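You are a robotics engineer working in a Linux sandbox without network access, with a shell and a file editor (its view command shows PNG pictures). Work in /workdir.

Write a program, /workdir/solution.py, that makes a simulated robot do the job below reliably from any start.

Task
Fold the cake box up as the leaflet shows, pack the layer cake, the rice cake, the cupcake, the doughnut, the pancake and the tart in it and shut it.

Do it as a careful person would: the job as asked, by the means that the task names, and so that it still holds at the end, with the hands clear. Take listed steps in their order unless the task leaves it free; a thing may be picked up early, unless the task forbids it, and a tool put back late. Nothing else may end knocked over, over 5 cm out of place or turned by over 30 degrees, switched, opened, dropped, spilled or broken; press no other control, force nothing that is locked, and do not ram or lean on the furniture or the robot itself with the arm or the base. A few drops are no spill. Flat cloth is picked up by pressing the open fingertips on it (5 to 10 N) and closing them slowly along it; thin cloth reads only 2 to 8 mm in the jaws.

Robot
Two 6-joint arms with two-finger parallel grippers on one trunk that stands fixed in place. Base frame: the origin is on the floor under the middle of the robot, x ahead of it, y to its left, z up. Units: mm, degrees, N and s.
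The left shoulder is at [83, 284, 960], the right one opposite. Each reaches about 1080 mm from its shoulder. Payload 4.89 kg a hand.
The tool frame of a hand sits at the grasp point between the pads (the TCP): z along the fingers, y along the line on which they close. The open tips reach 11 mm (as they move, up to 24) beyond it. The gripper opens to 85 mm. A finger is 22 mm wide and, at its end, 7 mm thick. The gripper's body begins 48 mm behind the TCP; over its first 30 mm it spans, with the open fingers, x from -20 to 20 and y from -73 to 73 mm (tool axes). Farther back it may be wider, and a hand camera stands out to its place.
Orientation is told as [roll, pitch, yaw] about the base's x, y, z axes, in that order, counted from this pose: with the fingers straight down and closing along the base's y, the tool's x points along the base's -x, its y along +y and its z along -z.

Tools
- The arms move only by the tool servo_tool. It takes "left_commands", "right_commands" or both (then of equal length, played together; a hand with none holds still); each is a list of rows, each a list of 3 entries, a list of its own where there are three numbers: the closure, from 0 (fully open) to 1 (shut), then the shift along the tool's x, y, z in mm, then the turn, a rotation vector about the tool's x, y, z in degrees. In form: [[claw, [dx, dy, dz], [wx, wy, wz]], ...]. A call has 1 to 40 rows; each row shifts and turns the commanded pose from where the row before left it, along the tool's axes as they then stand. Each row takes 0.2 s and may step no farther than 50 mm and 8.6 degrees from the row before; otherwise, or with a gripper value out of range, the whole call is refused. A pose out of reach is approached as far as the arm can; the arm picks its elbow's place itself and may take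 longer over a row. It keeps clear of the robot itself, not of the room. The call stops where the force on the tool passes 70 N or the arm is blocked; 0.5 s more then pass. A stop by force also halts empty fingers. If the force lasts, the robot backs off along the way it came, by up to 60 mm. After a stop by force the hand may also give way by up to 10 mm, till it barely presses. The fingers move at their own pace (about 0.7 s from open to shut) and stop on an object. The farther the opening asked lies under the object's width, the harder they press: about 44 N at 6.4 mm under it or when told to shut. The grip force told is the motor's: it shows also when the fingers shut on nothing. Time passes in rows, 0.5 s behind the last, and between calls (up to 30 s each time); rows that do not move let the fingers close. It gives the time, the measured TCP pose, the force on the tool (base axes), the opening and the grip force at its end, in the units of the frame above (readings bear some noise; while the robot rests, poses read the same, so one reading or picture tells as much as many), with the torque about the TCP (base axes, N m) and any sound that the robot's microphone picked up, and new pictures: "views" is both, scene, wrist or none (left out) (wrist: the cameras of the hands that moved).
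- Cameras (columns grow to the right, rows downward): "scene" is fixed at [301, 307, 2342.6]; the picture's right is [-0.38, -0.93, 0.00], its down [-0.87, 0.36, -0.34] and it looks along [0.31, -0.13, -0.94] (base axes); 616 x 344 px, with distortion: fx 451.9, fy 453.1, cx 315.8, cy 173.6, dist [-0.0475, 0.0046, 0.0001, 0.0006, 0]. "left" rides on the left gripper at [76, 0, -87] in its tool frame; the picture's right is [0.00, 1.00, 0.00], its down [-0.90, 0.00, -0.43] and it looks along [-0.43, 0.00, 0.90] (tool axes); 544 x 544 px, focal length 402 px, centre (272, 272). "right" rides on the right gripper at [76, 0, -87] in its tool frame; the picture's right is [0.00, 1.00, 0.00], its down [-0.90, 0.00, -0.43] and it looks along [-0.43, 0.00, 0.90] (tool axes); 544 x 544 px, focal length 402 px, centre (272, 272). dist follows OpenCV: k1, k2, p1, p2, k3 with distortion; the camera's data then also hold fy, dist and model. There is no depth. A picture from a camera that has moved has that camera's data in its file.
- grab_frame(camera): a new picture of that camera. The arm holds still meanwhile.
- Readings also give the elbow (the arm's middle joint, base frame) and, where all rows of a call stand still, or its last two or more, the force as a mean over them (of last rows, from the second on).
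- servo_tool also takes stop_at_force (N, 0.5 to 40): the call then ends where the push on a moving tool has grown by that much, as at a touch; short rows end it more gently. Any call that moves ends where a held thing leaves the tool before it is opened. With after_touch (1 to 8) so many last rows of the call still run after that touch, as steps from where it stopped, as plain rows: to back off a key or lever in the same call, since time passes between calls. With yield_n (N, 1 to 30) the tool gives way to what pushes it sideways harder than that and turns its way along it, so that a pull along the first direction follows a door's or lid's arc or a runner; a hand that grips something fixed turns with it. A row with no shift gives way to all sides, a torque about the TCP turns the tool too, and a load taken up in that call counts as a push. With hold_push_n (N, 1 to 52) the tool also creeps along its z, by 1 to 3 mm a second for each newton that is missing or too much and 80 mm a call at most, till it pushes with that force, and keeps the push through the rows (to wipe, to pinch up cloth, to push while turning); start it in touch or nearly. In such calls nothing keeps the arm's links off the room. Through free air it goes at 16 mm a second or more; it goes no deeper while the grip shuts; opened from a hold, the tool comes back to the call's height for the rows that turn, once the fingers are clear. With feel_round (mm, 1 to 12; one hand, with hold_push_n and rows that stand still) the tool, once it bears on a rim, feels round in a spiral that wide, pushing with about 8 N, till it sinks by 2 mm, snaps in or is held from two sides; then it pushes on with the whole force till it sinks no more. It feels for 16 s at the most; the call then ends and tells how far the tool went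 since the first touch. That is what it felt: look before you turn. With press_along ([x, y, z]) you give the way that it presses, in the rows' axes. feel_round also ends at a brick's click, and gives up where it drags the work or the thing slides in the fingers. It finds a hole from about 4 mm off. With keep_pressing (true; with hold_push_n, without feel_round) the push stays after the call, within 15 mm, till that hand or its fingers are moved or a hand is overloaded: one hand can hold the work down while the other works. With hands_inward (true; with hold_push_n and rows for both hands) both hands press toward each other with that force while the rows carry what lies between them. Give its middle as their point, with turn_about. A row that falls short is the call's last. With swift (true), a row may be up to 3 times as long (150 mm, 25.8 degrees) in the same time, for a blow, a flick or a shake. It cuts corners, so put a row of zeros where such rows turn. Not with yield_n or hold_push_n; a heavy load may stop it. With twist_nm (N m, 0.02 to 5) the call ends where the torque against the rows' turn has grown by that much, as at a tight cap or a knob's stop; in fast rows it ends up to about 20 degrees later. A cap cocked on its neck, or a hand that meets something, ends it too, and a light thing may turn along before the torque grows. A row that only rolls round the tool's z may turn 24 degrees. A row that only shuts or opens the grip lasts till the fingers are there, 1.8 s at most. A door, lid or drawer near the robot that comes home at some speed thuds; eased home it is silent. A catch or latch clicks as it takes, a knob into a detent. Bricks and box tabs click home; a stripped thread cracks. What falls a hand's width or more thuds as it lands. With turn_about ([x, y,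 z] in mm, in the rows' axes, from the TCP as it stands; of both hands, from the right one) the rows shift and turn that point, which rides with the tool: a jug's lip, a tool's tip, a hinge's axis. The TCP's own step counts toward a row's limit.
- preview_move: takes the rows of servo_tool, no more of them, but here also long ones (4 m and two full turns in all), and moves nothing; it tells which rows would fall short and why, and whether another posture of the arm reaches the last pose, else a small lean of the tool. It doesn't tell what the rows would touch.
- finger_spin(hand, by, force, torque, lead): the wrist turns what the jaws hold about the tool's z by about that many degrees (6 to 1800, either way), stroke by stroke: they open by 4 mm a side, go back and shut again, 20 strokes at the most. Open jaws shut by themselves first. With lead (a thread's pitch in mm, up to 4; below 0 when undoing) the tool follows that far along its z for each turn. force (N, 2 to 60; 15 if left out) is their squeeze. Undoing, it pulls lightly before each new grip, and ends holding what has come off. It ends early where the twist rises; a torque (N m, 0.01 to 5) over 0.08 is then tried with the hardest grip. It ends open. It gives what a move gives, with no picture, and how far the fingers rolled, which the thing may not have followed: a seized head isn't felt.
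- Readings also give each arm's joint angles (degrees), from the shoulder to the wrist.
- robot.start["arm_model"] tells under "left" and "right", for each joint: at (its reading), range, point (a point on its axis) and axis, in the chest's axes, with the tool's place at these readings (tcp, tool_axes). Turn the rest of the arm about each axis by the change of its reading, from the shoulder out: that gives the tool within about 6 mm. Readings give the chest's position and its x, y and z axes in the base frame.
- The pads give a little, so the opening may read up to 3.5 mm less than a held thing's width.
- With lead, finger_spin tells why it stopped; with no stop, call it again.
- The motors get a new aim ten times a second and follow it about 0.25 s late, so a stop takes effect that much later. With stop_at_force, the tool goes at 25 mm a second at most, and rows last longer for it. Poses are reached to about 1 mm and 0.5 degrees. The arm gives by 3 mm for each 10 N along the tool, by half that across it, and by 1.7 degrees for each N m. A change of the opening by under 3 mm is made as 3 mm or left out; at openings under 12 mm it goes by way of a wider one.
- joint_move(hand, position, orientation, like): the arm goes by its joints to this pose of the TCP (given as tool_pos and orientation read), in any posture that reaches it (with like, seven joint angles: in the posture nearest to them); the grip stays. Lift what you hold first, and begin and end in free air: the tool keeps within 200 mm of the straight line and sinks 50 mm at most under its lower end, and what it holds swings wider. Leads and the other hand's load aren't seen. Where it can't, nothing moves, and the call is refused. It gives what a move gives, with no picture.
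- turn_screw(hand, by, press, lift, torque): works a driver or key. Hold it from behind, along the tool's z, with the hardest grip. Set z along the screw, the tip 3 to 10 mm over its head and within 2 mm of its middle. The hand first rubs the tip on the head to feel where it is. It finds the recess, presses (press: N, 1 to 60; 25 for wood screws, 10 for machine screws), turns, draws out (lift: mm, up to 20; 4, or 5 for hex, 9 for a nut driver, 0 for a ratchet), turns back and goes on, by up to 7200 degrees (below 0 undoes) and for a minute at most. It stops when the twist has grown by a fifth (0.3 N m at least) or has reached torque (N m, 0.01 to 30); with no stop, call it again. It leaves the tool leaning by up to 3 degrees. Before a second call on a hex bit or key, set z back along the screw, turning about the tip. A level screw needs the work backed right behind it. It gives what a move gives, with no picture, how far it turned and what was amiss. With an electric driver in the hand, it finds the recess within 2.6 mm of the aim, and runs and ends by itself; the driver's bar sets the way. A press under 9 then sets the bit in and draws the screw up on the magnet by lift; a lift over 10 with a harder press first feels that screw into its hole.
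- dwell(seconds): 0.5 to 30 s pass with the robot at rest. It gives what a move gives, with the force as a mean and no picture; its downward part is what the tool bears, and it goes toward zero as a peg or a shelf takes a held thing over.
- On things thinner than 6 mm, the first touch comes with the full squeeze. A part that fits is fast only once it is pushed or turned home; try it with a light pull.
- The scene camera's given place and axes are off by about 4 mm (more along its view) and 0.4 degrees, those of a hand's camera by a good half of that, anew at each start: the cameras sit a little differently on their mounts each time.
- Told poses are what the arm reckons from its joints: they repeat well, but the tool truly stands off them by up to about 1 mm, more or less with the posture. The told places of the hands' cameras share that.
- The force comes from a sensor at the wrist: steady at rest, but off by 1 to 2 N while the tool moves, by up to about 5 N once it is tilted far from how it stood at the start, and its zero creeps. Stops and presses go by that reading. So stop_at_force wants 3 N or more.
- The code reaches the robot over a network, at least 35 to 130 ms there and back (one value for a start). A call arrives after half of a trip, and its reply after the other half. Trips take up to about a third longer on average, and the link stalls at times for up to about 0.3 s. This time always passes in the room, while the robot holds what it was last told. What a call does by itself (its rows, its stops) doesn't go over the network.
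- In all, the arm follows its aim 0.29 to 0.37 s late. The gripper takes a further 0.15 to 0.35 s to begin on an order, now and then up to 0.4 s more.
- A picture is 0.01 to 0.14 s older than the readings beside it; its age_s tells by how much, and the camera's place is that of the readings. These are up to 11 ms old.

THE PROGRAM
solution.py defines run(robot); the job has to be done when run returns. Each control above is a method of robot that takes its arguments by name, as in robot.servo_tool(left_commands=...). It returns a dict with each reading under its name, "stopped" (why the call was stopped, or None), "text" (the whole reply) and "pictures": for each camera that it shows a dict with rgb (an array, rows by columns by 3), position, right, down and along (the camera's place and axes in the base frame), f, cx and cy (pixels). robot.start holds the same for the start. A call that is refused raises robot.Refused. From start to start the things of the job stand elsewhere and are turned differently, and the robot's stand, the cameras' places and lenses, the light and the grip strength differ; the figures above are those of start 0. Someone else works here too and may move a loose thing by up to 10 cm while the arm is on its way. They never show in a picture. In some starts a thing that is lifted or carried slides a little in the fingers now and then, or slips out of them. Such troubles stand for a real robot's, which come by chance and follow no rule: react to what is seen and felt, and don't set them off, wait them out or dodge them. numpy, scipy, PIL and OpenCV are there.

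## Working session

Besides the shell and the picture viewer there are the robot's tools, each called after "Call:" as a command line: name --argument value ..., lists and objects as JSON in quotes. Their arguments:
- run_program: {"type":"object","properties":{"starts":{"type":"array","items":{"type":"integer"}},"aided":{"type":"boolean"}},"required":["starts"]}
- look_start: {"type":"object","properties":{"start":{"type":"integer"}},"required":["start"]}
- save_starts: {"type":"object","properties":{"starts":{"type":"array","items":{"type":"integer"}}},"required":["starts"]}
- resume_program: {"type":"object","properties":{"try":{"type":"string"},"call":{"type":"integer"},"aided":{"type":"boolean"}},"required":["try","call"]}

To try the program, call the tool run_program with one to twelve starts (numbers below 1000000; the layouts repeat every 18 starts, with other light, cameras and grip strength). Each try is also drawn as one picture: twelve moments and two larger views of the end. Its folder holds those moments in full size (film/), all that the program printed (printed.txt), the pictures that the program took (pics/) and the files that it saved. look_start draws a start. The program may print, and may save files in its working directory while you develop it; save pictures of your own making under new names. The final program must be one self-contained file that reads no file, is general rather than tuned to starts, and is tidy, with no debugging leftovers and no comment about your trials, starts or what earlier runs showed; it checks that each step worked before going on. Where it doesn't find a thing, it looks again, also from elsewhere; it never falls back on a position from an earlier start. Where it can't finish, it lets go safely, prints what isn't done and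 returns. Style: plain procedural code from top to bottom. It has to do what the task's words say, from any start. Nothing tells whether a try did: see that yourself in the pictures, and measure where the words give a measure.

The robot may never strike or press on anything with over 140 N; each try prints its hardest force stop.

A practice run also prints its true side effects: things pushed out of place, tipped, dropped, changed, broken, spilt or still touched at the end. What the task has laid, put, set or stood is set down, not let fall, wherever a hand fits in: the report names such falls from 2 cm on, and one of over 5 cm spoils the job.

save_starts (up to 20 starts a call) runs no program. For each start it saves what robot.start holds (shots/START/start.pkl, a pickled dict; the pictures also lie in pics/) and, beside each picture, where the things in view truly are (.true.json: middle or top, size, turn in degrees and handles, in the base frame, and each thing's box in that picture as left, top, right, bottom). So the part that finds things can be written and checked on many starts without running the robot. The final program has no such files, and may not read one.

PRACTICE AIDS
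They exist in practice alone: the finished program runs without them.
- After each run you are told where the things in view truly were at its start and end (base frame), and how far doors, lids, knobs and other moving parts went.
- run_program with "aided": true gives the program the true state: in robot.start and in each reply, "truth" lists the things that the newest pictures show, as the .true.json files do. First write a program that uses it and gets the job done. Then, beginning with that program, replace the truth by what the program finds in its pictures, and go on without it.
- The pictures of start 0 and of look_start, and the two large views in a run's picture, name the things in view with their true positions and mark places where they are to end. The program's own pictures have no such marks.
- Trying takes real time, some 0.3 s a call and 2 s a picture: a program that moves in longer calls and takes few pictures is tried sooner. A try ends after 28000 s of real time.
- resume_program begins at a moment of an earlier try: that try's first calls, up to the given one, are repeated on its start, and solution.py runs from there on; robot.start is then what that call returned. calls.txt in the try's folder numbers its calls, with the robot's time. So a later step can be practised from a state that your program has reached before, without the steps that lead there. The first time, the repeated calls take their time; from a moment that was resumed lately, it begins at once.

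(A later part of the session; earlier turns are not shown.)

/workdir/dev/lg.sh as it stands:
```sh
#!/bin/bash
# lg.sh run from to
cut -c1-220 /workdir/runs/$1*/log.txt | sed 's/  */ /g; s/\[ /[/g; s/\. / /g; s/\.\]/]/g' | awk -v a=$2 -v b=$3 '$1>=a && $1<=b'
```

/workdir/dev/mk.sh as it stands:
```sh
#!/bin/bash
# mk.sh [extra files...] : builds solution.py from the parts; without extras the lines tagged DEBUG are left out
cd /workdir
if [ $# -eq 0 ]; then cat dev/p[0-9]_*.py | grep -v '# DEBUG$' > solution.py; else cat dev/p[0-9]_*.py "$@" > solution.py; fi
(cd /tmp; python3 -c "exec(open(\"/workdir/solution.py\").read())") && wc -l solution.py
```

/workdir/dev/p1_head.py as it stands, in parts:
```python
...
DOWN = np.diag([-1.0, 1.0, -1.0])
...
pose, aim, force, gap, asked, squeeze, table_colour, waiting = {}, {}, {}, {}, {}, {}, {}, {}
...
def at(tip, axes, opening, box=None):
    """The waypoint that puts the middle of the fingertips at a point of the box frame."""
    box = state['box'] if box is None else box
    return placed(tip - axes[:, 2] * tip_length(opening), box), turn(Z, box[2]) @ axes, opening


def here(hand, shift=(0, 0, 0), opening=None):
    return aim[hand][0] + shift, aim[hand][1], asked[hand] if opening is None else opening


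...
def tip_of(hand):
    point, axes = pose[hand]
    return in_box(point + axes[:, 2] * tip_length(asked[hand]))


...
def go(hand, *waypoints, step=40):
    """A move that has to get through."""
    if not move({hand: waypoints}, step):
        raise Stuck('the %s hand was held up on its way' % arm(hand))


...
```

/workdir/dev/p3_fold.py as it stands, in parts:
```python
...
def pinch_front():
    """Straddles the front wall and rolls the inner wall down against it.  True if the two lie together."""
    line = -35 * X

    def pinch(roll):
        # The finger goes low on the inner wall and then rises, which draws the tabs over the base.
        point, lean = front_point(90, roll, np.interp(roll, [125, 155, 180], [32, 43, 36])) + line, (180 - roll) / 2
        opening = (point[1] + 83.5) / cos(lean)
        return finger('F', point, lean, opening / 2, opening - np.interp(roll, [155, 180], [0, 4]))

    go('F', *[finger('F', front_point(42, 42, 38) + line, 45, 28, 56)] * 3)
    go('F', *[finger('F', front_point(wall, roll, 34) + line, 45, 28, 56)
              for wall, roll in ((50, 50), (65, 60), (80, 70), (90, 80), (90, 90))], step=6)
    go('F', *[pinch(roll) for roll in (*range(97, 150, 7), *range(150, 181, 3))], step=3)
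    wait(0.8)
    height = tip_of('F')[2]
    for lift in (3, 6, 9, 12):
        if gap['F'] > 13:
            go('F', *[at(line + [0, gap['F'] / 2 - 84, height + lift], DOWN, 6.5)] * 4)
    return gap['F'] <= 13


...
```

View /workdir/view_montage.png

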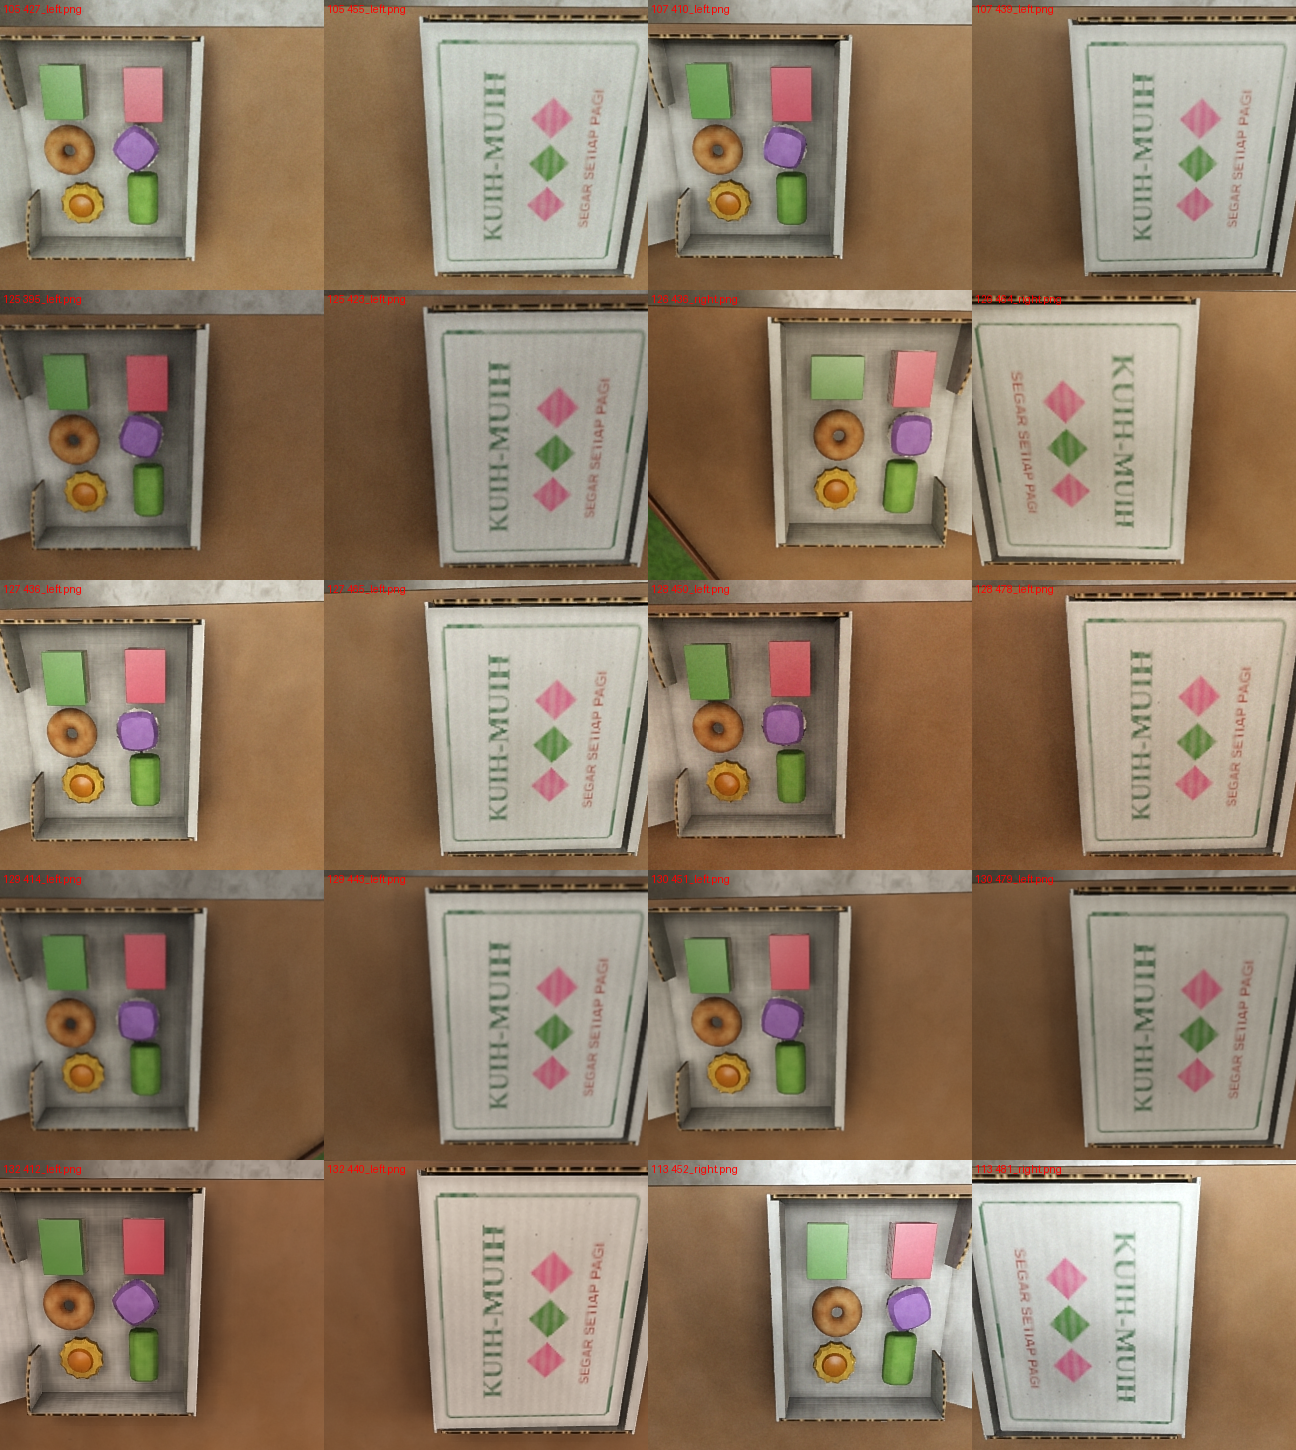

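```bash
cd /workdir && dev/lg.sh 062_start78 108 122; grep -n "!" runs/062_start78/trace.txt | cut -c1-260 | tail -8; echo; for d in runs/05[4689]_start* runs/06[23]_start*; do echo -n "$(grep -c 'pinch_fron' $d/log.txt) "; done; echo
cat > /tmp/show.py <<'EOF'
def run(robot):
    print(robot.start['text'][:1500])
    for t in robot.start.get('truth') or []:
        print(t['name'], t.get('now'), t.get('centre'))
EOF
cp /tmp/show.py solution.py
```

```text
108 249.5 bore/wait [643 -46 0] F[-1 -126.7 79.4][-0.4 1 -0.6] g0.0/25.0 L[0.5 29.2 7.8][-4.1 -2.7 38.9] g30.7/5.3 fw=51 lbe=87 ls=88 rbe=88 rs=88 wt=55
109 251.8 lock_front/pinch_fron [643 -46 0] F[-35.4 -146.1 57.2][1.6 2.9 -0.4] g55.9/0.1 L[0.5 29.2 7.8][-4.2 -2.6 39.2] g30.7/5.1 fw=51 lbe=87 rbe=88 rfe=88 rs=88 wt=55
110 256.2 lock_front/pinch_fron [643 -46 0] F[-35.2 -62.6 37.8][1 1.9 2 ] g56.7/1.0 L[0.5 29.2 7.8][-4 -3 38.8] g30.7/5.0 fw=87 iw=4 lbe=87 rbe=88 rfe=89 rs=88 wt=78
111 260.7 lock_front/pinch_fron [643 -47 0] F[-35.1 -72.6 16.5][3.8 15.6 -5 ] g21.3/27.8 L[0.5 29.1 7.8][-4.2 -4 39 ] g30.7/4.8 fw=89 iw=63 lbe=87 rbe=88 rfe=90 rs=90 wt=96
112 262.1 pinch_fron/wait [643 -47 0] F[-35 -72.7 16.5][3.8 14.5 -6.2] g21.3/27.1 L[0.5 29.1 8 ][-4.1 -5 39.6] g30.7/5.2 fw=89 iw=64 lbe=87 rbe=88 rfe=90 rs=90 wt=96
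113 263.5 lock_front/pinch_fron [643 -47 0] F[-35.2 -72.7 16.6][3.2 1.9 -8.9] g20.8/27.5 L[0.5 29.1 8 ][-4.3 -4.4 39.3] g30.7/4.7 fw=89 iw=65 lbe=87 rbe=88 rfe=90 rs=90 wt=95
114 265.0 lock_front/pinch_fron [643 -47 0] F[-35.4 -73 18.2][4.4 1.5 -9.8] g19.5/23.7 L[0.4 29.1 8.4][-4.8 -4.3 40.5] g30.7/5.3 fw=89 iw=72 lbe=87 rbe=88 rfe=90 rs=90 wt=90
115 267.1 lock_front/pinch_fron [643 -47 0] F[-35.7 -75 20.8][2.7 -1.7 -10.3] g15.6/27.3 L[0.4 29.1 8.6][-5.3 -3.6 41.8] g31.2/5.8 fw=89 iw=92 lbe=87 rbe=88 rfe=90 rs=90 wt=77
116 269.4 lock_front/pinch_fron [642 -47 0] F[-36 -77.5 22.6][3.5 -1.2 -13.8] g9.6/13.6 L[0.4 29.2 9 ][-5.4 -3.4 39.2] g30.7/5.4 bw=2 fw=90 iw=110 lbe=87 rbe=88 rfe=90 rs=90 wt=70
117 270.9 lock_front/press_tabs [642 -47 0] F[-35.9 -78.7 18.5][0.1 -0.2 -0.6] g13.5/0.1 L[0.4 29.2 8.7][-2.5 -2.1 4.4] g29.1/0.8 fw=90 iw=102 lbe=87 rbe=88 rfe=90 rs=90 wt=77
118 275.2 <module>/withdraw [645 -47 0] F[-36.3 -77.4 119.1][-0 -0.6 -1.2] g25.5/0.1 L[0.7 29 8.6][-2.4 -2.9 2.9] g29.9/0.5 iw=100 lbe=87 ls=90 rbe=88 rfe=90 rs=90 wt=79
119 278.7 <module>/withdraw [645 -47 0] F[-36.2 -77.4 119 ][0.2 -0.5 -0.9] g25.5/0.1 L[1.3 81.3 94.5][-1 -3.3 -0.3] g42.1/0.2 fw=90 iw=100 lbe=87 rbe=88 rfe=90 rs=90 wt=79
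21:   ! stopped in row 1 (right hand): the force on the tool passed its limit at 70 N (the readings are from after the stop); the commanded pose is now the measured one

7 6 6 14 8 7 12 7 4 8 6 8 7 6 8 12 8 6 12 8 6 12 7 4 7 5 8 8 5 14 4 6 6 5 8 6 5 6 6 8 13 4 6 8 8 8 12 12 5 5 5 8 12 6 6 7 16 13 13 8 8 14 6 12 
```

Call:
resume_program --try "071_start105" --call 117 --aided true

```text
start 105: the program ran to its end; ended at 279 s after 0 calls; force stops 1, the hardest at 70 N; side effects: kuih box is still touched; picture: runs/072_start105/film.png
truly, at the start (base frame, mm): cake box middle [772.0, 45.0, 741.0], turned -161.0 degrees; layer cake middle [873.0, 461.0, 765.0], turned 106.0 degrees; cake box inside top [773.0, 44.0, 743.0], turned -161.0 degrees; rice cake middle [837.0, -469.0, 765.0], turned 47.0 degrees; cupcake middle [788.0, 451.0, 767.0], turned 94.0 degrees; doughnut middle [785.0, -401.0, 760.0], turned 35.0 degrees; pancake middle [703.0, 442.0, 761.0], turned 109.0 degrees; tart middle [733.0, -334.0, 761.0], turned 50.0 degrees; cake box inner wall middle [720.0, 197.0, 741.0], turned to 0.0 degrees (shut 90.0, open 0.0); cake box right lid wing middle [736.0, -189.0, 741.0], turned to 0.0 degrees (shut 90.0, open 0.0); leaf board middle [785.0, -401.0, 745.0], turned 40.0 degrees; cake box wall top middle [729.0, 171.0, 741.0], turned to -0.0 degrees (shut 90.0, open 0.0); cake box right front ear middle [623.0, 108.0, 741.0], turned to -0.0 degrees (shut 90.0, open 0.0); cake box front wall middle [738.0, 145.0, 741.0], turned to -0.0 degrees (shut 90.0, open 0.0); cake box lid flap middle [870.0, -241.0, 741.0], turned to 0.0 degrees (shut 90.0, open 0.0); cake box lid middle [839.0, -150.0, 741.0], turned to 0.0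 degrees (shut 90.0, open 0.0)
truly, at the end (base frame, mm): cake box middle [646.0, 76.0, 741.0], turned -180.0 degrees; layer cake middle [873.0, 461.0, 765.0], turned 106.0 degrees; cake box inside top [646.0, 75.0, 743.0], turned -180.0 degrees; rice cake middle [835.0, -470.0, 765.0], turned 50.0 degrees; cupcake middle [788.0, 451.0, 767.0], turned 94.0 degrees; doughnut middle [779.0, -405.0, 760.0], turned 38.0 degrees; pancake middle [703.0, 442.0, 761.0], turned 109.0 degrees; tart middle [724.0, -340.0, 761.0], turned 53.0 degrees; cake box wall top middle [645.0, 155.0, 790.0], turned to 77.4 degrees (shut 90.0, open 0.0); cake box right front ear middle [578.0, 154.0, 766.0], turned to 89.6 degrees (shut 90.0, open 0.0); cake box inner wall middle [645.0, 151.0, 767.0], turned to 101.5 degrees (shut 90.0, open 0.0); cake box front wall middle [645.0, 158.0, 766.0], turned to 89.6 degrees (shut 90.0, open 0.0); cake box back wall middle [647.0, -30.0, 742.0], turned to 0.2 degrees (shut 90.0, open 0.0); cake box right back ear middle [577.0, -3.0, 765.0], turned to 88.0 degrees (shut 90.0, open 0.0); cake box left back ear middle [716.0, -2.0, 766.0], turned to 87.7 degrees (shut 90.0, open 0.0); cake box right side middle [549.0, 76.0, 766.0], turned to 90.0 degrees (shut 90.0, open 0.0)
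truly, parts that move: cake box inner wall turns from 90 (shut) to 0 (open) degrees: 0 at the start, 0 to 109 on the way, 101.5 at the end; cake box right lid wing turns from 90 (shut) to 0 (open) degrees: 0 at the start, 0 to 0 on the way, 0 at the end; cake box wall top turns from 90 (shut) to 0 (open) degrees: -0 at the start, -0 to 98.3 on the way, 77.4 at the end; cake box right front ear turns from 90 (shut) to 0 (open) degrees: -0 at the start, -35.4 to 158.2 on the way, 89.6 at the end; cake box front wall turns from 90 (shut) to 0 (open) degrees: -0 at the start, -0 to 90.5 on the way, 89.6 at the end; cake box lid flap turns from 90 (shut) to 0 (open) degrees: 0 at the start, 0 to 0.1 on the way, 0.1 at the end; cake box lid turns from 90 (shut) to 0 (open) degrees: 0 at the start, 0 to 0 on the way, 0 at the end; cake box right back ear turns from 90 (shut) to 0 (open) degrees: 0 at the start, -35.3 to 157.4 on the way, 88 at the end
clock: 279.0
left_tool_pos: [610.7, 154.5, 784.9]
left_orientation: [0.6, -0.2, 0.4]
left_wrist_force: [0.5, 0.2, -0.3]
left_moment: [-0.02, 0.07, 0.01]
left_opening: 13.9
left_gripper_force: 0.1
left_joint angles: [13.3, 33.1, 0.0, 104.4, 137.6, 90.7, 13.8]
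left_elbow: [284.1, 360.0, 1316.0]
right_tool_pos: [645.8, 34.7, 768.7]
right_orientation: [0.1, -30.8, 90.3]
right_wrist_force: [-2.6, -1.2, 5.1]
right_moment: [-0.08, -0.14, -0.1]
right_opening: 30.1
right_gripper_force: 0.1
right_joint angles: [17.9, 46.0, 0.0, 93.2, 149.3, 60.7, -69.7]
right_elbow: [348.9, -319.2, 1255.0]
left joints allow a turn about the tool's z of: [180.0, -160.0]
chest position: [-0.3, -0.1, 959.9]
chest axes: [[1.0, 0.0001, 0.0002], [-0.0001, 1.0, 0.0001], [-0.0002, -0.0001, 1.0]]
stops so far: 1, the hardest at 70 N
stopped in row 1 (right hand): the force on the tool passed its limit at 70 N (the readings are from after the stop); the commanded pose is now the measured one
cake box None [646.0, 76.0, 741.0]
layer cake None [873.0, 461.0, 765.0]
cake box inside None None
rice cake None [835.0, -470.0, 765.0]
cupcake None [788.0, 451.0, 767.0]
doughnut None [779.0, -405.0, 760.0]
pancake None [703.0, 442.0, 761.0]
tart None [724.0, -340.0, 761.0]
cake box wall top 77.4 [645.0, 155.0, 790.0]
cake box right front ear 89.6 [578.0, 154.0, 766.0]
cake box inner wall 101.6 [645.0, 151.0, 767.0]
cake box front wall 89.6 [645.0, 158.0, 766.0]
cake box back wall 0.2 [646.0, -30.0, 742.0]
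cake box right back ear 88.0 [577.0, -4.0, 765.0]
cake box left back ear 87.7 [716.0, -3.0, 766.0]
cake box right side 90.0 [549.0, 75.0, 766.0]
```

```bash
cd /workdir && dev/mk.sh && cmp solution.py good071/solution.py
```

```text
1154 solution.py
```

```bash
cd /workdir; cat > solution.py <<'EOF'
def show(r):
    print(r['left_tool_pos'], r['left_wrist_force'], r['left_opening'], r['right_tool_pos'], r['right_wrist_force'], r['stopped'])
def run(robot):
    show(robot.start)
    c = 1 - 14 / 85.3
    show(robot.servo_tool(left_commands=[[c, [0, 0, 0], [0, 0, 0]]] * 3, views='none'))
EOF
```

```text
(no output)
```

Call:
resume_program --try "071_start105" --call 116

```text
start 105: the program ran to its end; ended at 279 s after 1 calls; force stops 1, the hardest at 70 N; side effects: kuih box is still touched; picture: runs/073_start105/film.png
truly, at the start (base frame, mm): cake box middle [772.0, 45.0, 741.0], turned -161.0 degrees; layer cake middle [873.0, 461.0, 765.0], turned 106.0 degrees; cake box inside top [773.0, 44.0, 743.0], turned -161.0 degrees; rice cake middle [837.0, -469.0, 765.0], turned 47.0 degrees; cupcake middle [788.0, 451.0, 767.0], turned 94.0 degrees; doughnut middle [785.0, -401.0, 760.0], turned 35.0 degrees; pancake middle [703.0, 442.0, 761.0], turned 109.0 degrees; tart middle [733.0, -334.0, 761.0], turned 50.0 degrees; cake box inner wall middle [720.0, 197.0, 741.0], turned to 0.0 degrees (shut 90.0, open 0.0); cake box right lid wing middle [736.0, -189.0, 741.0], turned to 0.0 degrees (shut 90.0, open 0.0); leaf board middle [785.0, -401.0, 745.0], turned 40.0 degrees; cake box wall top middle [729.0, 171.0, 741.0], turned to -0.0 degrees (shut 90.0, open 0.0); cake box right front ear middle [623.0, 108.0, 741.0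], turned to -0.0 degrees (shut 90.0, open 0.0); cake box front wall middle [738.0, 145.0, 741.0], turned to -0.0 degrees (shut 90.0, open 0.0); cake box lid flap middle [870.0, -241.0, 741.0], turned to 0.0 degrees (shut 90.0, open 0.0); cake box lid middle [839.0, -150.0, 741.0], turned to 0.0 degrees (shut 90.0, open 0.0)
truly, at the end (base frame, mm): cake box middle [646.0, 76.0, 741.0], turned -180.0 degrees; layer cake middle [873.0, 461.0, 765.0], turned 106.0 degrees; cake box inside top [646.0, 75.0, 743.0], turned -180.0 degrees; rice cake middle [835.0, -470.0, 765.0], turned 50.0 degrees; cupcake middle [788.0, 451.0, 767.0], turned 94.0 degrees; doughnut middle [779.0, -405.0, 760.0], turned 38.0 degrees; pancake middle [703.0, 442.0, 761.0], turned 109.0 degrees; tart middle [724.0, -340.0, 761.0], turned 53.0 degrees; cake box wall top middle [645.0, 155.0, 790.0], turned to 77.4 degrees (shut 90.0, open 0.0); cake box right front ear middle [578.0, 154.0, 766.0], turned to 89.6 degrees (shut 90.0, open 0.0); cake box inner wall middle [645.0, 151.0, 767.0], turned to 101.5 degrees (shut 90.0, open 0.0); cake box front wall middle [645.0, 158.0, 766.0], turned to 89.6 degrees (shut 90.0, open 0.0); cake box back wall middle [647.0, -30.0, 742.0], turned to 0.2 degrees (shut 90.0, open 0.0); cake box right back ear middle [577.0, -3.0, 765.0], turned to 88.0 degrees (shut 90.0, open 0.0); cake box left back ear middle [716.0, -2.0, 766.0], turned to 87.7 degrees (shut 90.0, open 0.0); cake box right side middle [549.0, 76.0, 766.0], turned to 90.0 degrees (shut 90.0, open 0.0)
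truly, parts that move: cake box inner wall turns from 90 (shut) to 0 (open) degrees: 0 at the start, 0 to 109 on the way, 101.5 at the end; cake box right lid wing turns from 90 (shut) to 0 (open) degrees: 0 at the start, 0 to 0 on the way, 0 at the end; cake box wall top turns from 90 (shut) to 0 (open) degrees: -0 at the start, -0 to 98.3 on the way, 77.4 at the end; cake box right front ear turns from 90 (shut) to 0 (open) degrees: -0 at the start, -35.4 to 158.2 on the way, 89.6 at the end; cake box front wall turns from 90 (shut) to 0 (open) degrees: -0 at the start, -0 to 90.5 on the way, 89.6 at the end; cake box lid flap turns from 90 (shut) to 0 (open) degrees: 0 at the start, 0 to 0.1 on the way, 0.1 at the end; cake box lid turns from 90 (shut) to 0 (open) degrees: 0 at the start, 0 to 0 on the way, 0 at the end; cake box right back ear turns from 90 (shut) to 0 (open) degrees: 0 at the start, -35.3 to 157.4 on the way, 88 at the end
[610.1, 154.4, 786.9] [1.4, 2.6, -10.6] 9.6 [646.0, 35.9, 769.1] [-4.2, 0.1, 39.6] None
[610.6, 154.4, 784.8] [0.5, 0.2, -0.3] 13.9 [645.9, 34.9, 768.8] [-2.6, -1.2, 5.1] stopped in row 1 (right hand): the force on the tool passed its limit at 70 N (the readings are from after the stop); the commanded pose is now the measured one
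```

```bash
cd /workdir && cat > solution.py <<'EOF'
def show(r):
    print(r['left_tool_pos'], r['left_wrist_force'], r['left_opening'], r['right_tool_pos'], r['right_wrist_force'], r['stopped'])
def run(robot):
    show(robot.start)
    c = 1 - 6.5 / 85.3
    d = -robot.start['left_wrist_force'][2] / 2.5
    show(robot.servo_tool(left_commands=[[c, [0, 0, d / 3], [0, 0, 0]]] * 3, views='none'))
    c = 1 - 14 / 85.3
    show(robot.servo_tool(left_commands=[[c, [0, 0, 0], [0, 0, 0]]] * 3, views='none'))
EOF
```

```text
(no output)
```

Call:
resume_program --try "071_start105" --call 116

```text
start 105: the program ran to its end; ended at 282 s after 2 calls; force stops 0; side effects: kuih box is still touched; picture: runs/074_start105/film.png
truly, at the start (base frame, mm): cake box middle [772.0, 45.0, 741.0], turned -161.0 degrees; layer cake middle [873.0, 461.0, 765.0], turned 106.0 degrees; cake box inside top [773.0, 44.0, 743.0], turned -161.0 degrees; rice cake middle [837.0, -469.0, 765.0], turned 47.0 degrees; cupcake middle [788.0, 451.0, 767.0], turned 94.0 degrees; doughnut middle [785.0, -401.0, 760.0], turned 35.0 degrees; pancake middle [703.0, 442.0, 761.0], turned 109.0 degrees; tart middle [733.0, -334.0, 761.0], turned 50.0 degrees; cake box inner wall middle [720.0, 197.0, 741.0], turned to 0.0 degrees (shut 90.0, open 0.0); cake box right lid wing middle [736.0, -189.0, 741.0], turned to 0.0 degrees (shut 90.0, open 0.0); leaf board middle [785.0, -401.0, 745.0], turned 40.0 degrees; cake box wall top middle [729.0, 171.0, 741.0], turned to -0.0 degrees (shut 90.0, open 0.0); cake box right front ear middle [623.0, 108.0, 741.0], turned to -0.0 degrees (shut 90.0, open 0.0); cake box front wall middle [738.0, 145.0, 741.0], turned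 to -0.0 degrees (shut 90.0, open 0.0); cake box lid flap middle [870.0, -241.0, 741.0], turned to 0.0 degrees (shut 90.0, open 0.0); cake box lid middle [839.0, -150.0, 741.0], turned to 0.0 degrees (shut 90.0, open 0.0)
truly, at the end (base frame, mm): cake box middle [646.0, 77.0, 741.0], turned -180.0 degrees; layer cake middle [873.0, 461.0, 765.0], turned 106.0 degrees; cake box inside top [646.0, 75.0, 743.0], turned -180.0 degrees; rice cake middle [835.0, -470.0, 765.0], turned 50.0 degrees; cupcake middle [788.0, 451.0, 767.0], turned 94.0 degrees; doughnut middle [779.0, -405.0, 760.0], turned 38.0 degrees; pancake middle [703.0, 442.0, 761.0], turned 109.0 degrees; tart middle [724.0, -340.0, 761.0], turned 53.0 degrees; cake box right front ear middle [578.0, 155.0, 766.0], turned to 89.6 degrees (shut 90.0, open 0.0); cake box wall top middle [645.0, 155.0, 790.0], turned to 77.1 degrees (shut 90.0, open 0.0); cake box inner wall middle [645.0, 151.0, 767.0], turned to 101.9 degrees (shut 90.0, open 0.0); cake box front wall middle [645.0, 159.0, 766.0], turned to 89.6 degrees (shut 90.0, open 0.0); cake box back wall middle [647.0, -29.0, 741.0], turned to 0.0 degrees (shut 90.0, open 0.0); cake box right back ear middle [577.0, -3.0, 765.0], turned to 88.0 degrees (shut 90.0, open 0.0); cake box left back ear middle [716.0, -2.0, 766.0], turned to 87.7 degrees (shut 90.0, open 0.0); cake box right side middle [550.0, 76.0, 766.0], turned to 90.0 degrees (shut 90.0, open 0.0)
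truly, parts that move: cake box inner wall turns from 90 (shut) to 0 (open) degrees: 0 at the start, 0 to 109 on the way, 101.9 at the end; cake box right lid wing turns from 90 (shut) to 0 (open) degrees: 0 at the start, 0 to 0 on the way, 0 at the end; cake box wall top turns from 90 (shut) to 0 (open) degrees: -0 at the start, -0 to 77.1 on the way, 77.1 at the end; cake box right front ear turns from 90 (shut) to 0 (open) degrees: -0 at the start, -0 to 89.6 on the way, 89.6 at the end; cake box front wall turns from 90 (shut) to 0 (open) degrees: -0 at the start, -0 to 90 on the way, 89.6 at the end; cake box lid flap turns from 90 (shut) to 0 (open) degrees: 0 at the start, 0 to 0 on the way, 0 at the end; cake box lid turns from 90 (shut) to 0 (open) degrees: 0 at the start, 0 to 0 on the way, 0 at the end; cake box back wall turns from 90 (shut) to 0 (open) degrees: 1.6 at the start, 0 to 1.6 on the way, 0 at the end
[610.1, 154.4, 786.9] [1.4, 2.6, -10.6] 9.6 [646.0, 35.9, 769.1] [-4.2, 0.1, 39.6] None
[609.9, 154.8, 783.1] [1.3, 5.5, -9.2] 9.3 [646.0, 35.9, 768.2] [-3.8, -0.1, 37.6] None
[609.9, 155.4, 782.6] [0.6, 0.6, -0.1] 13.9 [646.2, 35.8, 768.0] [-4.7, 1.5, 38.1] None
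```

```bash
cd /workdir && dev/mk.sh && cmp solution.py good071/solution.py
```

```text
1154 solution.py
```

```bash
cd /workdir && python3 - <<'EOF'
import glob,re
# last pinch step before press_tabs: number of lifts, F pull, holder rise
rows=[]
for d in sorted(glob.glob('runs/06[23]_start*')+glob.glob('runs/05[89]_start*')):
    L=open(d+'/log.txt').read().split('\n')
    i=next((k for k,l in enumerate(L) if 'pinch_fron/wait' in l),None)
    if i is None: continue
    j=i
    while 'pinch_fron' in L[j+1]: j+=1
    num=lambda l,h:[float(x) for x in re.findall(r'-?\d+\.?\d*', re.search(h+r'(\[.*?\]\[.*?\] g[\d.]+)',l).group(1))]
    f0,f,l0,l=num(L[i],' F'),num(L[j],' F'),num(L[i-3],' L'),num(L[j],' L')
    rows.append((j-i,round(f[2]-f0[2],1),f[5],round(l[2]-l0[2],1),f[6]))
for r in sorted(rows): print(r,end=' ')
EOF
python3 - <<'EOF'
p='/workdir/dev/p3_fold.py'; s=open(p).read()
old="""    height = tip_of('F')[2]
    for lift in (3, 6, 9, 12):
        if gap['F'] > 13:
            go('F', *[at(line + [0, gap['F'] / 2 - 84, height + lift], DOWN, 6.5)] * 4)
    return gap['F'] <= 13
"""
new="""    height, lift = tip_of('F')[2], 0
    while gap['F'] > 13 and lift < 12:
        lift += 3
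        go('F', *[at(line + [0, gap['F'] / 2 - 84, height + lift], DOWN, 6.5)] * 4)
    # The base comes up a little with the wall.  It is eased down, so that it does not snap back under the other hand.
    go('F', here('F', -lift / 3 * Z), step=1.5)
    return gap['F'] <= 13
"""
assert old in s
open(p,'w').write(s.replace(old,new))
EOF
dev/mk.sh
```

```text
(0, 0.0, -1.8, -0.1, 9.7) (0, 0.0, -1.2, -0.3, 9.5) (0, 0.0, -1.1, 0.2, 9.1) (0, 0.0, -0.2, 0.0, 9.2) (0, 0.0, 0.3, -0.1, 9.2) (0, 0.0, 0.3, 0.1, 9.4) (0, 0.0, 2.6, 0.0, 9.2) (1, -0.2, -9.4, -0.2, 9.2) (1, -0.2, -7.4, 0.0, 9.1) (1, 0.2, -4.2, 0.2, 9.2) (1, 0.3, -5.3, 0.1, 9.2) (1, 0.4, -6.6, 0.2, 9.1) (1, 1.3, -3.3, 0.0, 9.5) (2, 1.3, -10.8, 0.2, 9.6) (2, 1.7, -10.4, 0.0, 10.4) (2, 1.9, -10.4, 0.3, 10.5) (2, 2.2, -0.8, 0.0, 9.6) (2, 2.3, -9.5, 0.3, 9.6) (2, 2.4, -9.9, 0.3, 9.8) (2, 2.4, -9.3, 0.3, 10.4) (2, 2.5, -9.8, 0.0, 9.5) (3, 3.0, -5.6, 0.2, 9.6) (3, 3.1, -6.8, 0.6, 9.6) (3, 4.3, -11.4, 0.9, 9.7) (4, 5.7, -11.4, 1.3, 18.4) (4, 5.9, -12.9, 1.4, 9.8) (4, 6.1, -13.8, 1.2, 9.6) (4, 6.1, -12.5, 1.2, 9.6) (4, 6.2, -12.3, 1.5, 17.2) (4, 6.3, -11.4, 1.7, 13.3) (4, 6.5, -6.1, 0.9, 9.7) (4, 6.6, -11.3, 1.4, 16.8) (4, 6.9, -6.2, 1.9, 18.4) (4, 7.0, -5.5, 1.6, 18.0) (4, 7.0, -4.6, 1.6, 18.5) (4, 7.1, -11.3, 1.5, 9.9) (4, 7.5, -2.9, 1.5, 12.9) (4, 7.8, -12.4, 1.5, 15.6) (4, 7.9, -10.8, 1.5, 11.6) (4, 7.9, -10.3, 1.5, 9.6) (4, 8.0, -10.6, 1.9, 10.4) (4, 8.1, -6.5, 1.7, 13.3) (4, 8.2, -12.5, 2.0, 15.8) (4, 8.9, -12.3, 2.0, 15.7) (4, 9.0, -11.1, 2.4, 16.8) (4, 9.9, -2.2, 0.2, 10.1) (4, 10.0, -6.7, 0.3, 9.5) (4, 10.9, -7.5, -0.1, 9.8) 1156 solution.py
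```

```bash
cd /workdir && for d in runs/05[4689]_start* runs/06[23]_start*; do echo -n "$(grep -c 'pinch_fron/wait' $d/log.txt)"; done; echo
```

```text
1112112111111112112112111111121111111111211111221111211132211212
```

Call:
run_program --starts '[133,134,135,136,137,138,139,140,141,142,143,144]'

```text
start 133: the program ran to its end; ended at 839 s after 388 calls; force stops 0; side effects: none; picture: runs/075_start133/film.png
truly, at the start (base frame, mm): cake box middle [763.0, 57.0, 741.0], turned -159.0 degrees; layer cake middle [757.0, 322.0, 765.0], turned 11.0 degrees; cake box inside top [764.0, 56.0, 743.0], turned -159.0 degrees; rice cake middle [911.0, -385.0, 765.0], turned 157.0 degrees; cupcake middle [755.0, 407.0, 767.0], turned -1.0 degrees; doughnut middle [864.0, -457.0, 760.0], turned 145.0 degrees; pancake middle [752.0, 493.0, 761.0], turned 14.0 degrees; tart middle [818.0, -528.0, 761.0], turned 160.0 degrees; cake box right front ear middle [612.0, 114.0, 741.0], turned to -0.0 degrees (shut 90.0, open 0.0); cake box inner wall middle [706.0, 207.0, 741.0], turned to 0.0 degrees (shut 90.0, open 0.0); cake box wall top middle [716.0, 182.0, 741.0], turned to -0.0 degrees (shut 90.0, open 0.0); cake box front wall middle [725.0, 156.0, 741.0], turned to -0.0 degrees (shut 90.0, open 0.0); cake box right side middle [650.0, 14.0, 741.0], turned to 0.0 degrees (shut 90.0, open 0.0)
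truly, at the end (base frame, mm): cake box inside top [708.0, 65.0, 743.0], turned -179.0 degrees; leaf board middle [755.0, 407.0, 745.0], turned 4.0 degrees; cake box wall top middle [707.0, 145.0, 789.0], turned to 94.5 degrees (shut 90.0, open 0.0); cake box front wall middle [707.0, 149.0, 766.0], turned to 89.4 degrees (shut 90.0, open 0.0); cake box back wall middle [709.0, -16.0, 766.0], turned to 87.6 degrees (shut 90.0, open 0.0); cake box inner wall middle [707.0, 142.0, 765.0], turned to 84.7 degrees (shut 90.0, open 0.0); cake box right front ear middle [640.0, 145.0, 766.0], turned to 89.6 degrees (shut 90.0, open 0.0); cake box lid flap middle [707.0, 137.0, 765.0], turned to 85.6 degrees (shut 90.0, open 0.0); leaf board middle [864.0, -457.0, 745.0], turned 150.0 degrees; cake box lid middle [708.0, 60.0, 787.0], turned to 94.1 degrees (shut 90.0, open 0.0); cake box right lid wing middle [618.0, 62.0, 769.0], turned to 96.0 degrees (shut 90.0, open 0.0); cake box right side middle [612.0, 66.0, 766.0], turned to 90.0 degrees (shut 90.0, open 0.0); cake box left lid wing middle [799.0, 63.0, 769.0], turned to 95.1 degrees (shut 90.0, open 0.0); cake box left side middle [805.0, 68.0, 766.0], turned to 89.8 degrees (shut 90.0, open 0.0)
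truly, parts that move: cake box right front ear turns from 90 (shut) to 0 (open) degrees: -0 at the start, -37.1 to 159.7 on the way, 89.6 at the end; cake box inner wall turns from 90 (shut) to 0 (open) degrees: 0 at the start, 0 to 108.9 on the way, 84.7 at the end; cake box wall top turns from 90 (shut) to 0 (open) degrees: -0 at the start, -0 to 98.3 on the way, 94.5 at the end; cake box front wall turns from 90 (shut) to 0 (open) degrees: -0 at the start, -0 to 90.6 on the way, 89.4 at the end; cake box right side turns from 90 (shut) to 0 (open) degrees: 0 at the start, -0.8 to 148.7 on the way, 90 at the end; cake box right back ear turns from 90 (shut) to 0 (open) degrees: 0 at the start, -37 to 161.6 on the way, 91.2 at the end; cake box right lid wing turns from 90 (shut) to 0 (open) degrees: 0 at the start, 0 to 163.8 on the way, 96 at the end; cake box lid turns from 90 (shut) to 0 (open) degrees: 0 at the start, -1.3 to 94.1 on the way, 94.1 at the end
The box is folded, packed and shut.

start 134: the program ran to its end; ended at 894 s after 415 calls; force stops 0; side effects: none; picture: runs/075_start134/film.png
truly, at the start (base frame, mm): cake box middle [846.0, 41.0, 741.0], turned 156.0 degrees; layer cake middle [799.0, 515.0, 765.0], turned -168.0 degrees; cake box inside top [846.0, 39.0, 743.0], turned 156.0 degrees; rice cake middle [879.0, -502.0, 765.0], turned 12.0 degrees; cupcake middle [803.0, 430.0, 767.0], turned -180.0 degrees; doughnut middle [876.0, -417.0, 760.0], turned 0.0 degrees; pancake middle [807.0, 345.0, 761.0], turned -165.0 degrees; tart middle [873.0, -332.0, 761.0], turned 15.0 degrees; cake box lid flap middle [723.0, -235.0, 741.0], turned to 0.0 degrees (shut 90.0, open 0.0); cake box right lid wing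 middle [660.0, -105.0, 741.0], turned to 0.0 degrees (shut 90.0, open 0.0); cake box lid middle [762.0, -148.0, 741.0], turned to -0.0 degrees (shut 90.0, open 0.0); cake box left lid wing middle [862.0, -195.0, 741.0], turned to 0.0 degrees (shut 90.0, open 0.0); cake box right front ear middle [780.0, 188.0, 741.0], turned to -0.0 degrees (shut 90.0, open 0.0); leaf board middle [876.0, -417.0, 745.0], turned 5.0 degrees; leaf board middle [803.0, 430.0, 745.0], turned -175.0 degrees; cake box right side middle [736.0, 90.0, 741.0], turned to 0.0 degrees (shut 90.0, open 0.0)
truly, at the end (base frame, mm): cake box inside top [806.0, 63.0, 743.0], turned -179.0 degrees; leaf board middle [803.0, 430.0, 745.0], turned -175.0 degrees; leaf board middle [876.0, -417.0, 745.0], turned 5.0 degrees; cake box wall top middle [805.0, 144.0, 789.0], turned to 92.0 degrees (shut 90.0, open 0.0); cake box front wall middle [805.0, 147.0, 766.0], turned to 89.4 degrees (shut 90.0, open 0.0); cake box inner wall middle [805.0, 140.0, 766.0], turned to 87.2 degrees (shut 90.0, open 0.0); cake box back wall middle [807.0, -18.0, 766.0], turned to 87.5 degrees (shut 90.0, open 0.0); cake box right front ear middle [738.0, 143.0, 766.0], turned to 89.6 degrees (shut 90.0, open 0.0); cake box lid flap middle [805.0, 135.0, 766.0], turned to 85.7 degrees (shut 90.0, open 0.0); cake box right back ear middle [737.0, -14.0, 766.0], turned to 89.4 degrees (shut 90.0, open 0.0); cake box lid middle [806.0, 58.0, 788.0], turned to 94.0 degrees (shut 90.0, open 0.0); cake box right side middle [709.0, 64.0, 766.0], turned to 89.6 degrees (shut 90.0, open 0.0); cake box right lid wing middle [715.0, 60.0, 769.0], turned to 93.5 degrees (shut 90.0, open 0.0); cake box left lid wing middle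 [897.0, 62.0, 769.0], turned to 92.8 degrees (shut 90.0, open 0.0); cake box left side middle [903.0, 66.0, 766.0], turned to 89.5 degrees (shut 90.0, open 0.0)
truly, parts that move: cake box lid flap turns from 90 (shut) to 0 (open) degrees: 0 at the start, 0 to 105.9 on the way, 85.7 at the end; cake box right lid wing turns from 90 (shut) to 0 (open) degrees: 0 at the start, -1 to 160.3 on the way, 93.5 at the end; cake box lid turns from 90 (shut) to 0 (open) degrees: -0 at the start, -1.2 to 94 on the way, 94 at the end; cake box left lid wing turns from 90 (shut) to 0 (open) degrees: 0 at the start, 0 to 159.2 on the way, 92.8 at the end; cake box right front ear turns from 90 (shut) to 0 (open) degrees: -0 at the start, -32.2 to 156.4 on the way, 89.6 at the end; cake box right side turns from 90 (shut) to 0 (open) degrees: 0 at the start, -0.8 to 147.6 on the way, 89.6 at the end; cake box right back ear turns from 90 (shut) to 0 (open) degrees: 0 at the start, -32.2 to 160.9 on the way, 89.4 at the end; cake box back wall turns from 90 (shut) to 0 (open) degrees: -0 at the start, -0 to 90.7 on the way, 87.5 at the end
The box is folded, packed and shut.

start 135: the program ran to its end; ended at 867 s after 398 calls; force stops 0; side effects: kuih pancake broken; picture: runs/075_start135/film.png
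truly, at the start (base frame, mm): cake box middle [801.0, 7.0, 741.0], turned 158.0 degrees; layer cake middle [928.0, 481.0, 765.0], turned 126.0 degrees; cake box inside top [800.0, 5.0, 743.0], turned 158.0 degrees; rice cake middle [860.0, -359.0, 765.0], turned 149.0 degrees; cupcake middle [851.0, 443.0, 767.0], turned 114.0 degrees; doughnut middle [804.0, -424.0, 760.0], turned 137.0 degrees; pancake middle [775.0, 405.0, 761.0], turned 129.0 degrees; tart middle [748.0, -488.0, 761.0], turned 152.0 degrees; cake box lid flap middle [689.0, -274.0, 741.0], turned to 0.0 degrees (shut 90.0, open 0.0); cake box lid middle [724.0, -185.0, 741.0], turned to 0.0 degrees (shut 90.0, open 0.0); cake box right lid wing middle [620.0, -146.0, 741.0], turned to 0.0 degrees (shut 90.0, open 0.0); cake box left lid wing middle [826.0, -228.0, 741.0], turned to 0.0 degrees (shut 90.0, open 0.0); leaf board middle [804.0, -424.0, 745.0], turned 142.0 degrees; cake box back wall middle [761.0, -91.0, 741.0], turned to -0.0 degrees (shut 90.0, open 0.0); cake box right back ear middle [650.0, -46.0, 741.0], turned to 0.0 degrees (shut 90.0, open 0.0); cake box left back ear middle [874.0, -135.0, 741.0], turned to 0.0 degrees (shut 90.0, open 0.0)
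truly, at the end (base frame, mm): cake box middle [706.0, 68.0, 741.0], turned -180.0 degrees; cake box inside top [706.0, 66.0, 743.0], turned -180.0 degrees; leaf board middle [851.0, 443.0, 745.0], turned 119.0 degrees; cake box wall top middle [705.0, 146.0, 789.0], turned to 94.3 degrees (shut 90.0, open 0.0); leaf board middle [804.0, -424.0, 745.0], turned 142.0 degrees; cake box front wall middle [705.0, 149.0, 766.0], turned to 89.4 degrees (shut 90.0, open 0.0); cake box back wall middle [707.0, -15.0, 766.0], turned to 87.6 degrees (shut 90.0, open 0.0); cake box inner wall middle [705.0, 142.0, 765.0], turned to 84.8 degrees (shut 90.0, open 0.0); cake box right front ear middle [638.0, 145.0, 765.0], turned to 89.6 degrees (shut 90.0, open 0.0); cake box lid flap middle [705.0, 138.0, 764.0], turned to 85.2 degrees (shut 90.0, open 0.0); cake box right back ear middle [637.0, -11.0, 765.0], turned to 91.0 degrees (shut 90.0, open 0.0); cake box lid middle [706.0, 61.0, 787.0], turned to 94.4 degrees (shut 90.0, open 0.0); cake box right lid wing middle [616.0, 62.0, 768.0], turned to 96.6 degrees (shut 90.0, open 0.0); cake box right side middle [610.0, 67.0, 766.0], turned to 90.1 degrees (shut 90.0, open 0.0); cake box left lid wing middle [796.0, 64.0, 768.0], turned to 95.7 degrees (shut 90.0, open 0.0); cake box left side middle [803.0, 68.0, 766.0], turned to 89.7 degrees (shut 90.0, open 0.0)
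truly, parts that move: cake box lid flap turns from 90 (shut) to 0 (open) degrees: 0 at the start, 0 to 103.5 on the way, 85.2 at the end; cake box lid turns from 90 (shut) to 0 (open) degrees: 0 at the start, -1.3 to 94.4 on the way, 94.4 at the end; cake box right lid wing turns from 90 (shut) to 0 (open) degrees: 0 at the start, -0.3 to 164.7 on the way, 96.6 at the end; cake box left lid wing turns from 90 (shut) to 0 (open) degrees: 0 at the start, 0 to 163.3 on the way, 95.7 at the end; cake box back wall turns from 90 (shut) to 0 (open) degrees: -0 at the start, -0 to 90.7 on the way, 87.6 at the end; cake box right back ear turns from 90 (shut) to 0 (open) degrees: 0 at the start, -37.3 to 162.6 on the way, 91 at the end; cake box left back ear turns from 90 (shut) to 0 (open) degrees: 0 at the start, -27.9 to 160.9 on the way, 90.9 at the end; cake box right front ear turns from 90 (shut) to 0 (open) degrees: -0 at the start, -37.3 to 158 on the way, 89.6 at the end
The box is folded, packed and shut.

start 136: the program ran to its end; ended at 826 s after 374 calls; force stops 0; side effects: none; picture: runs/075_start136/film.png
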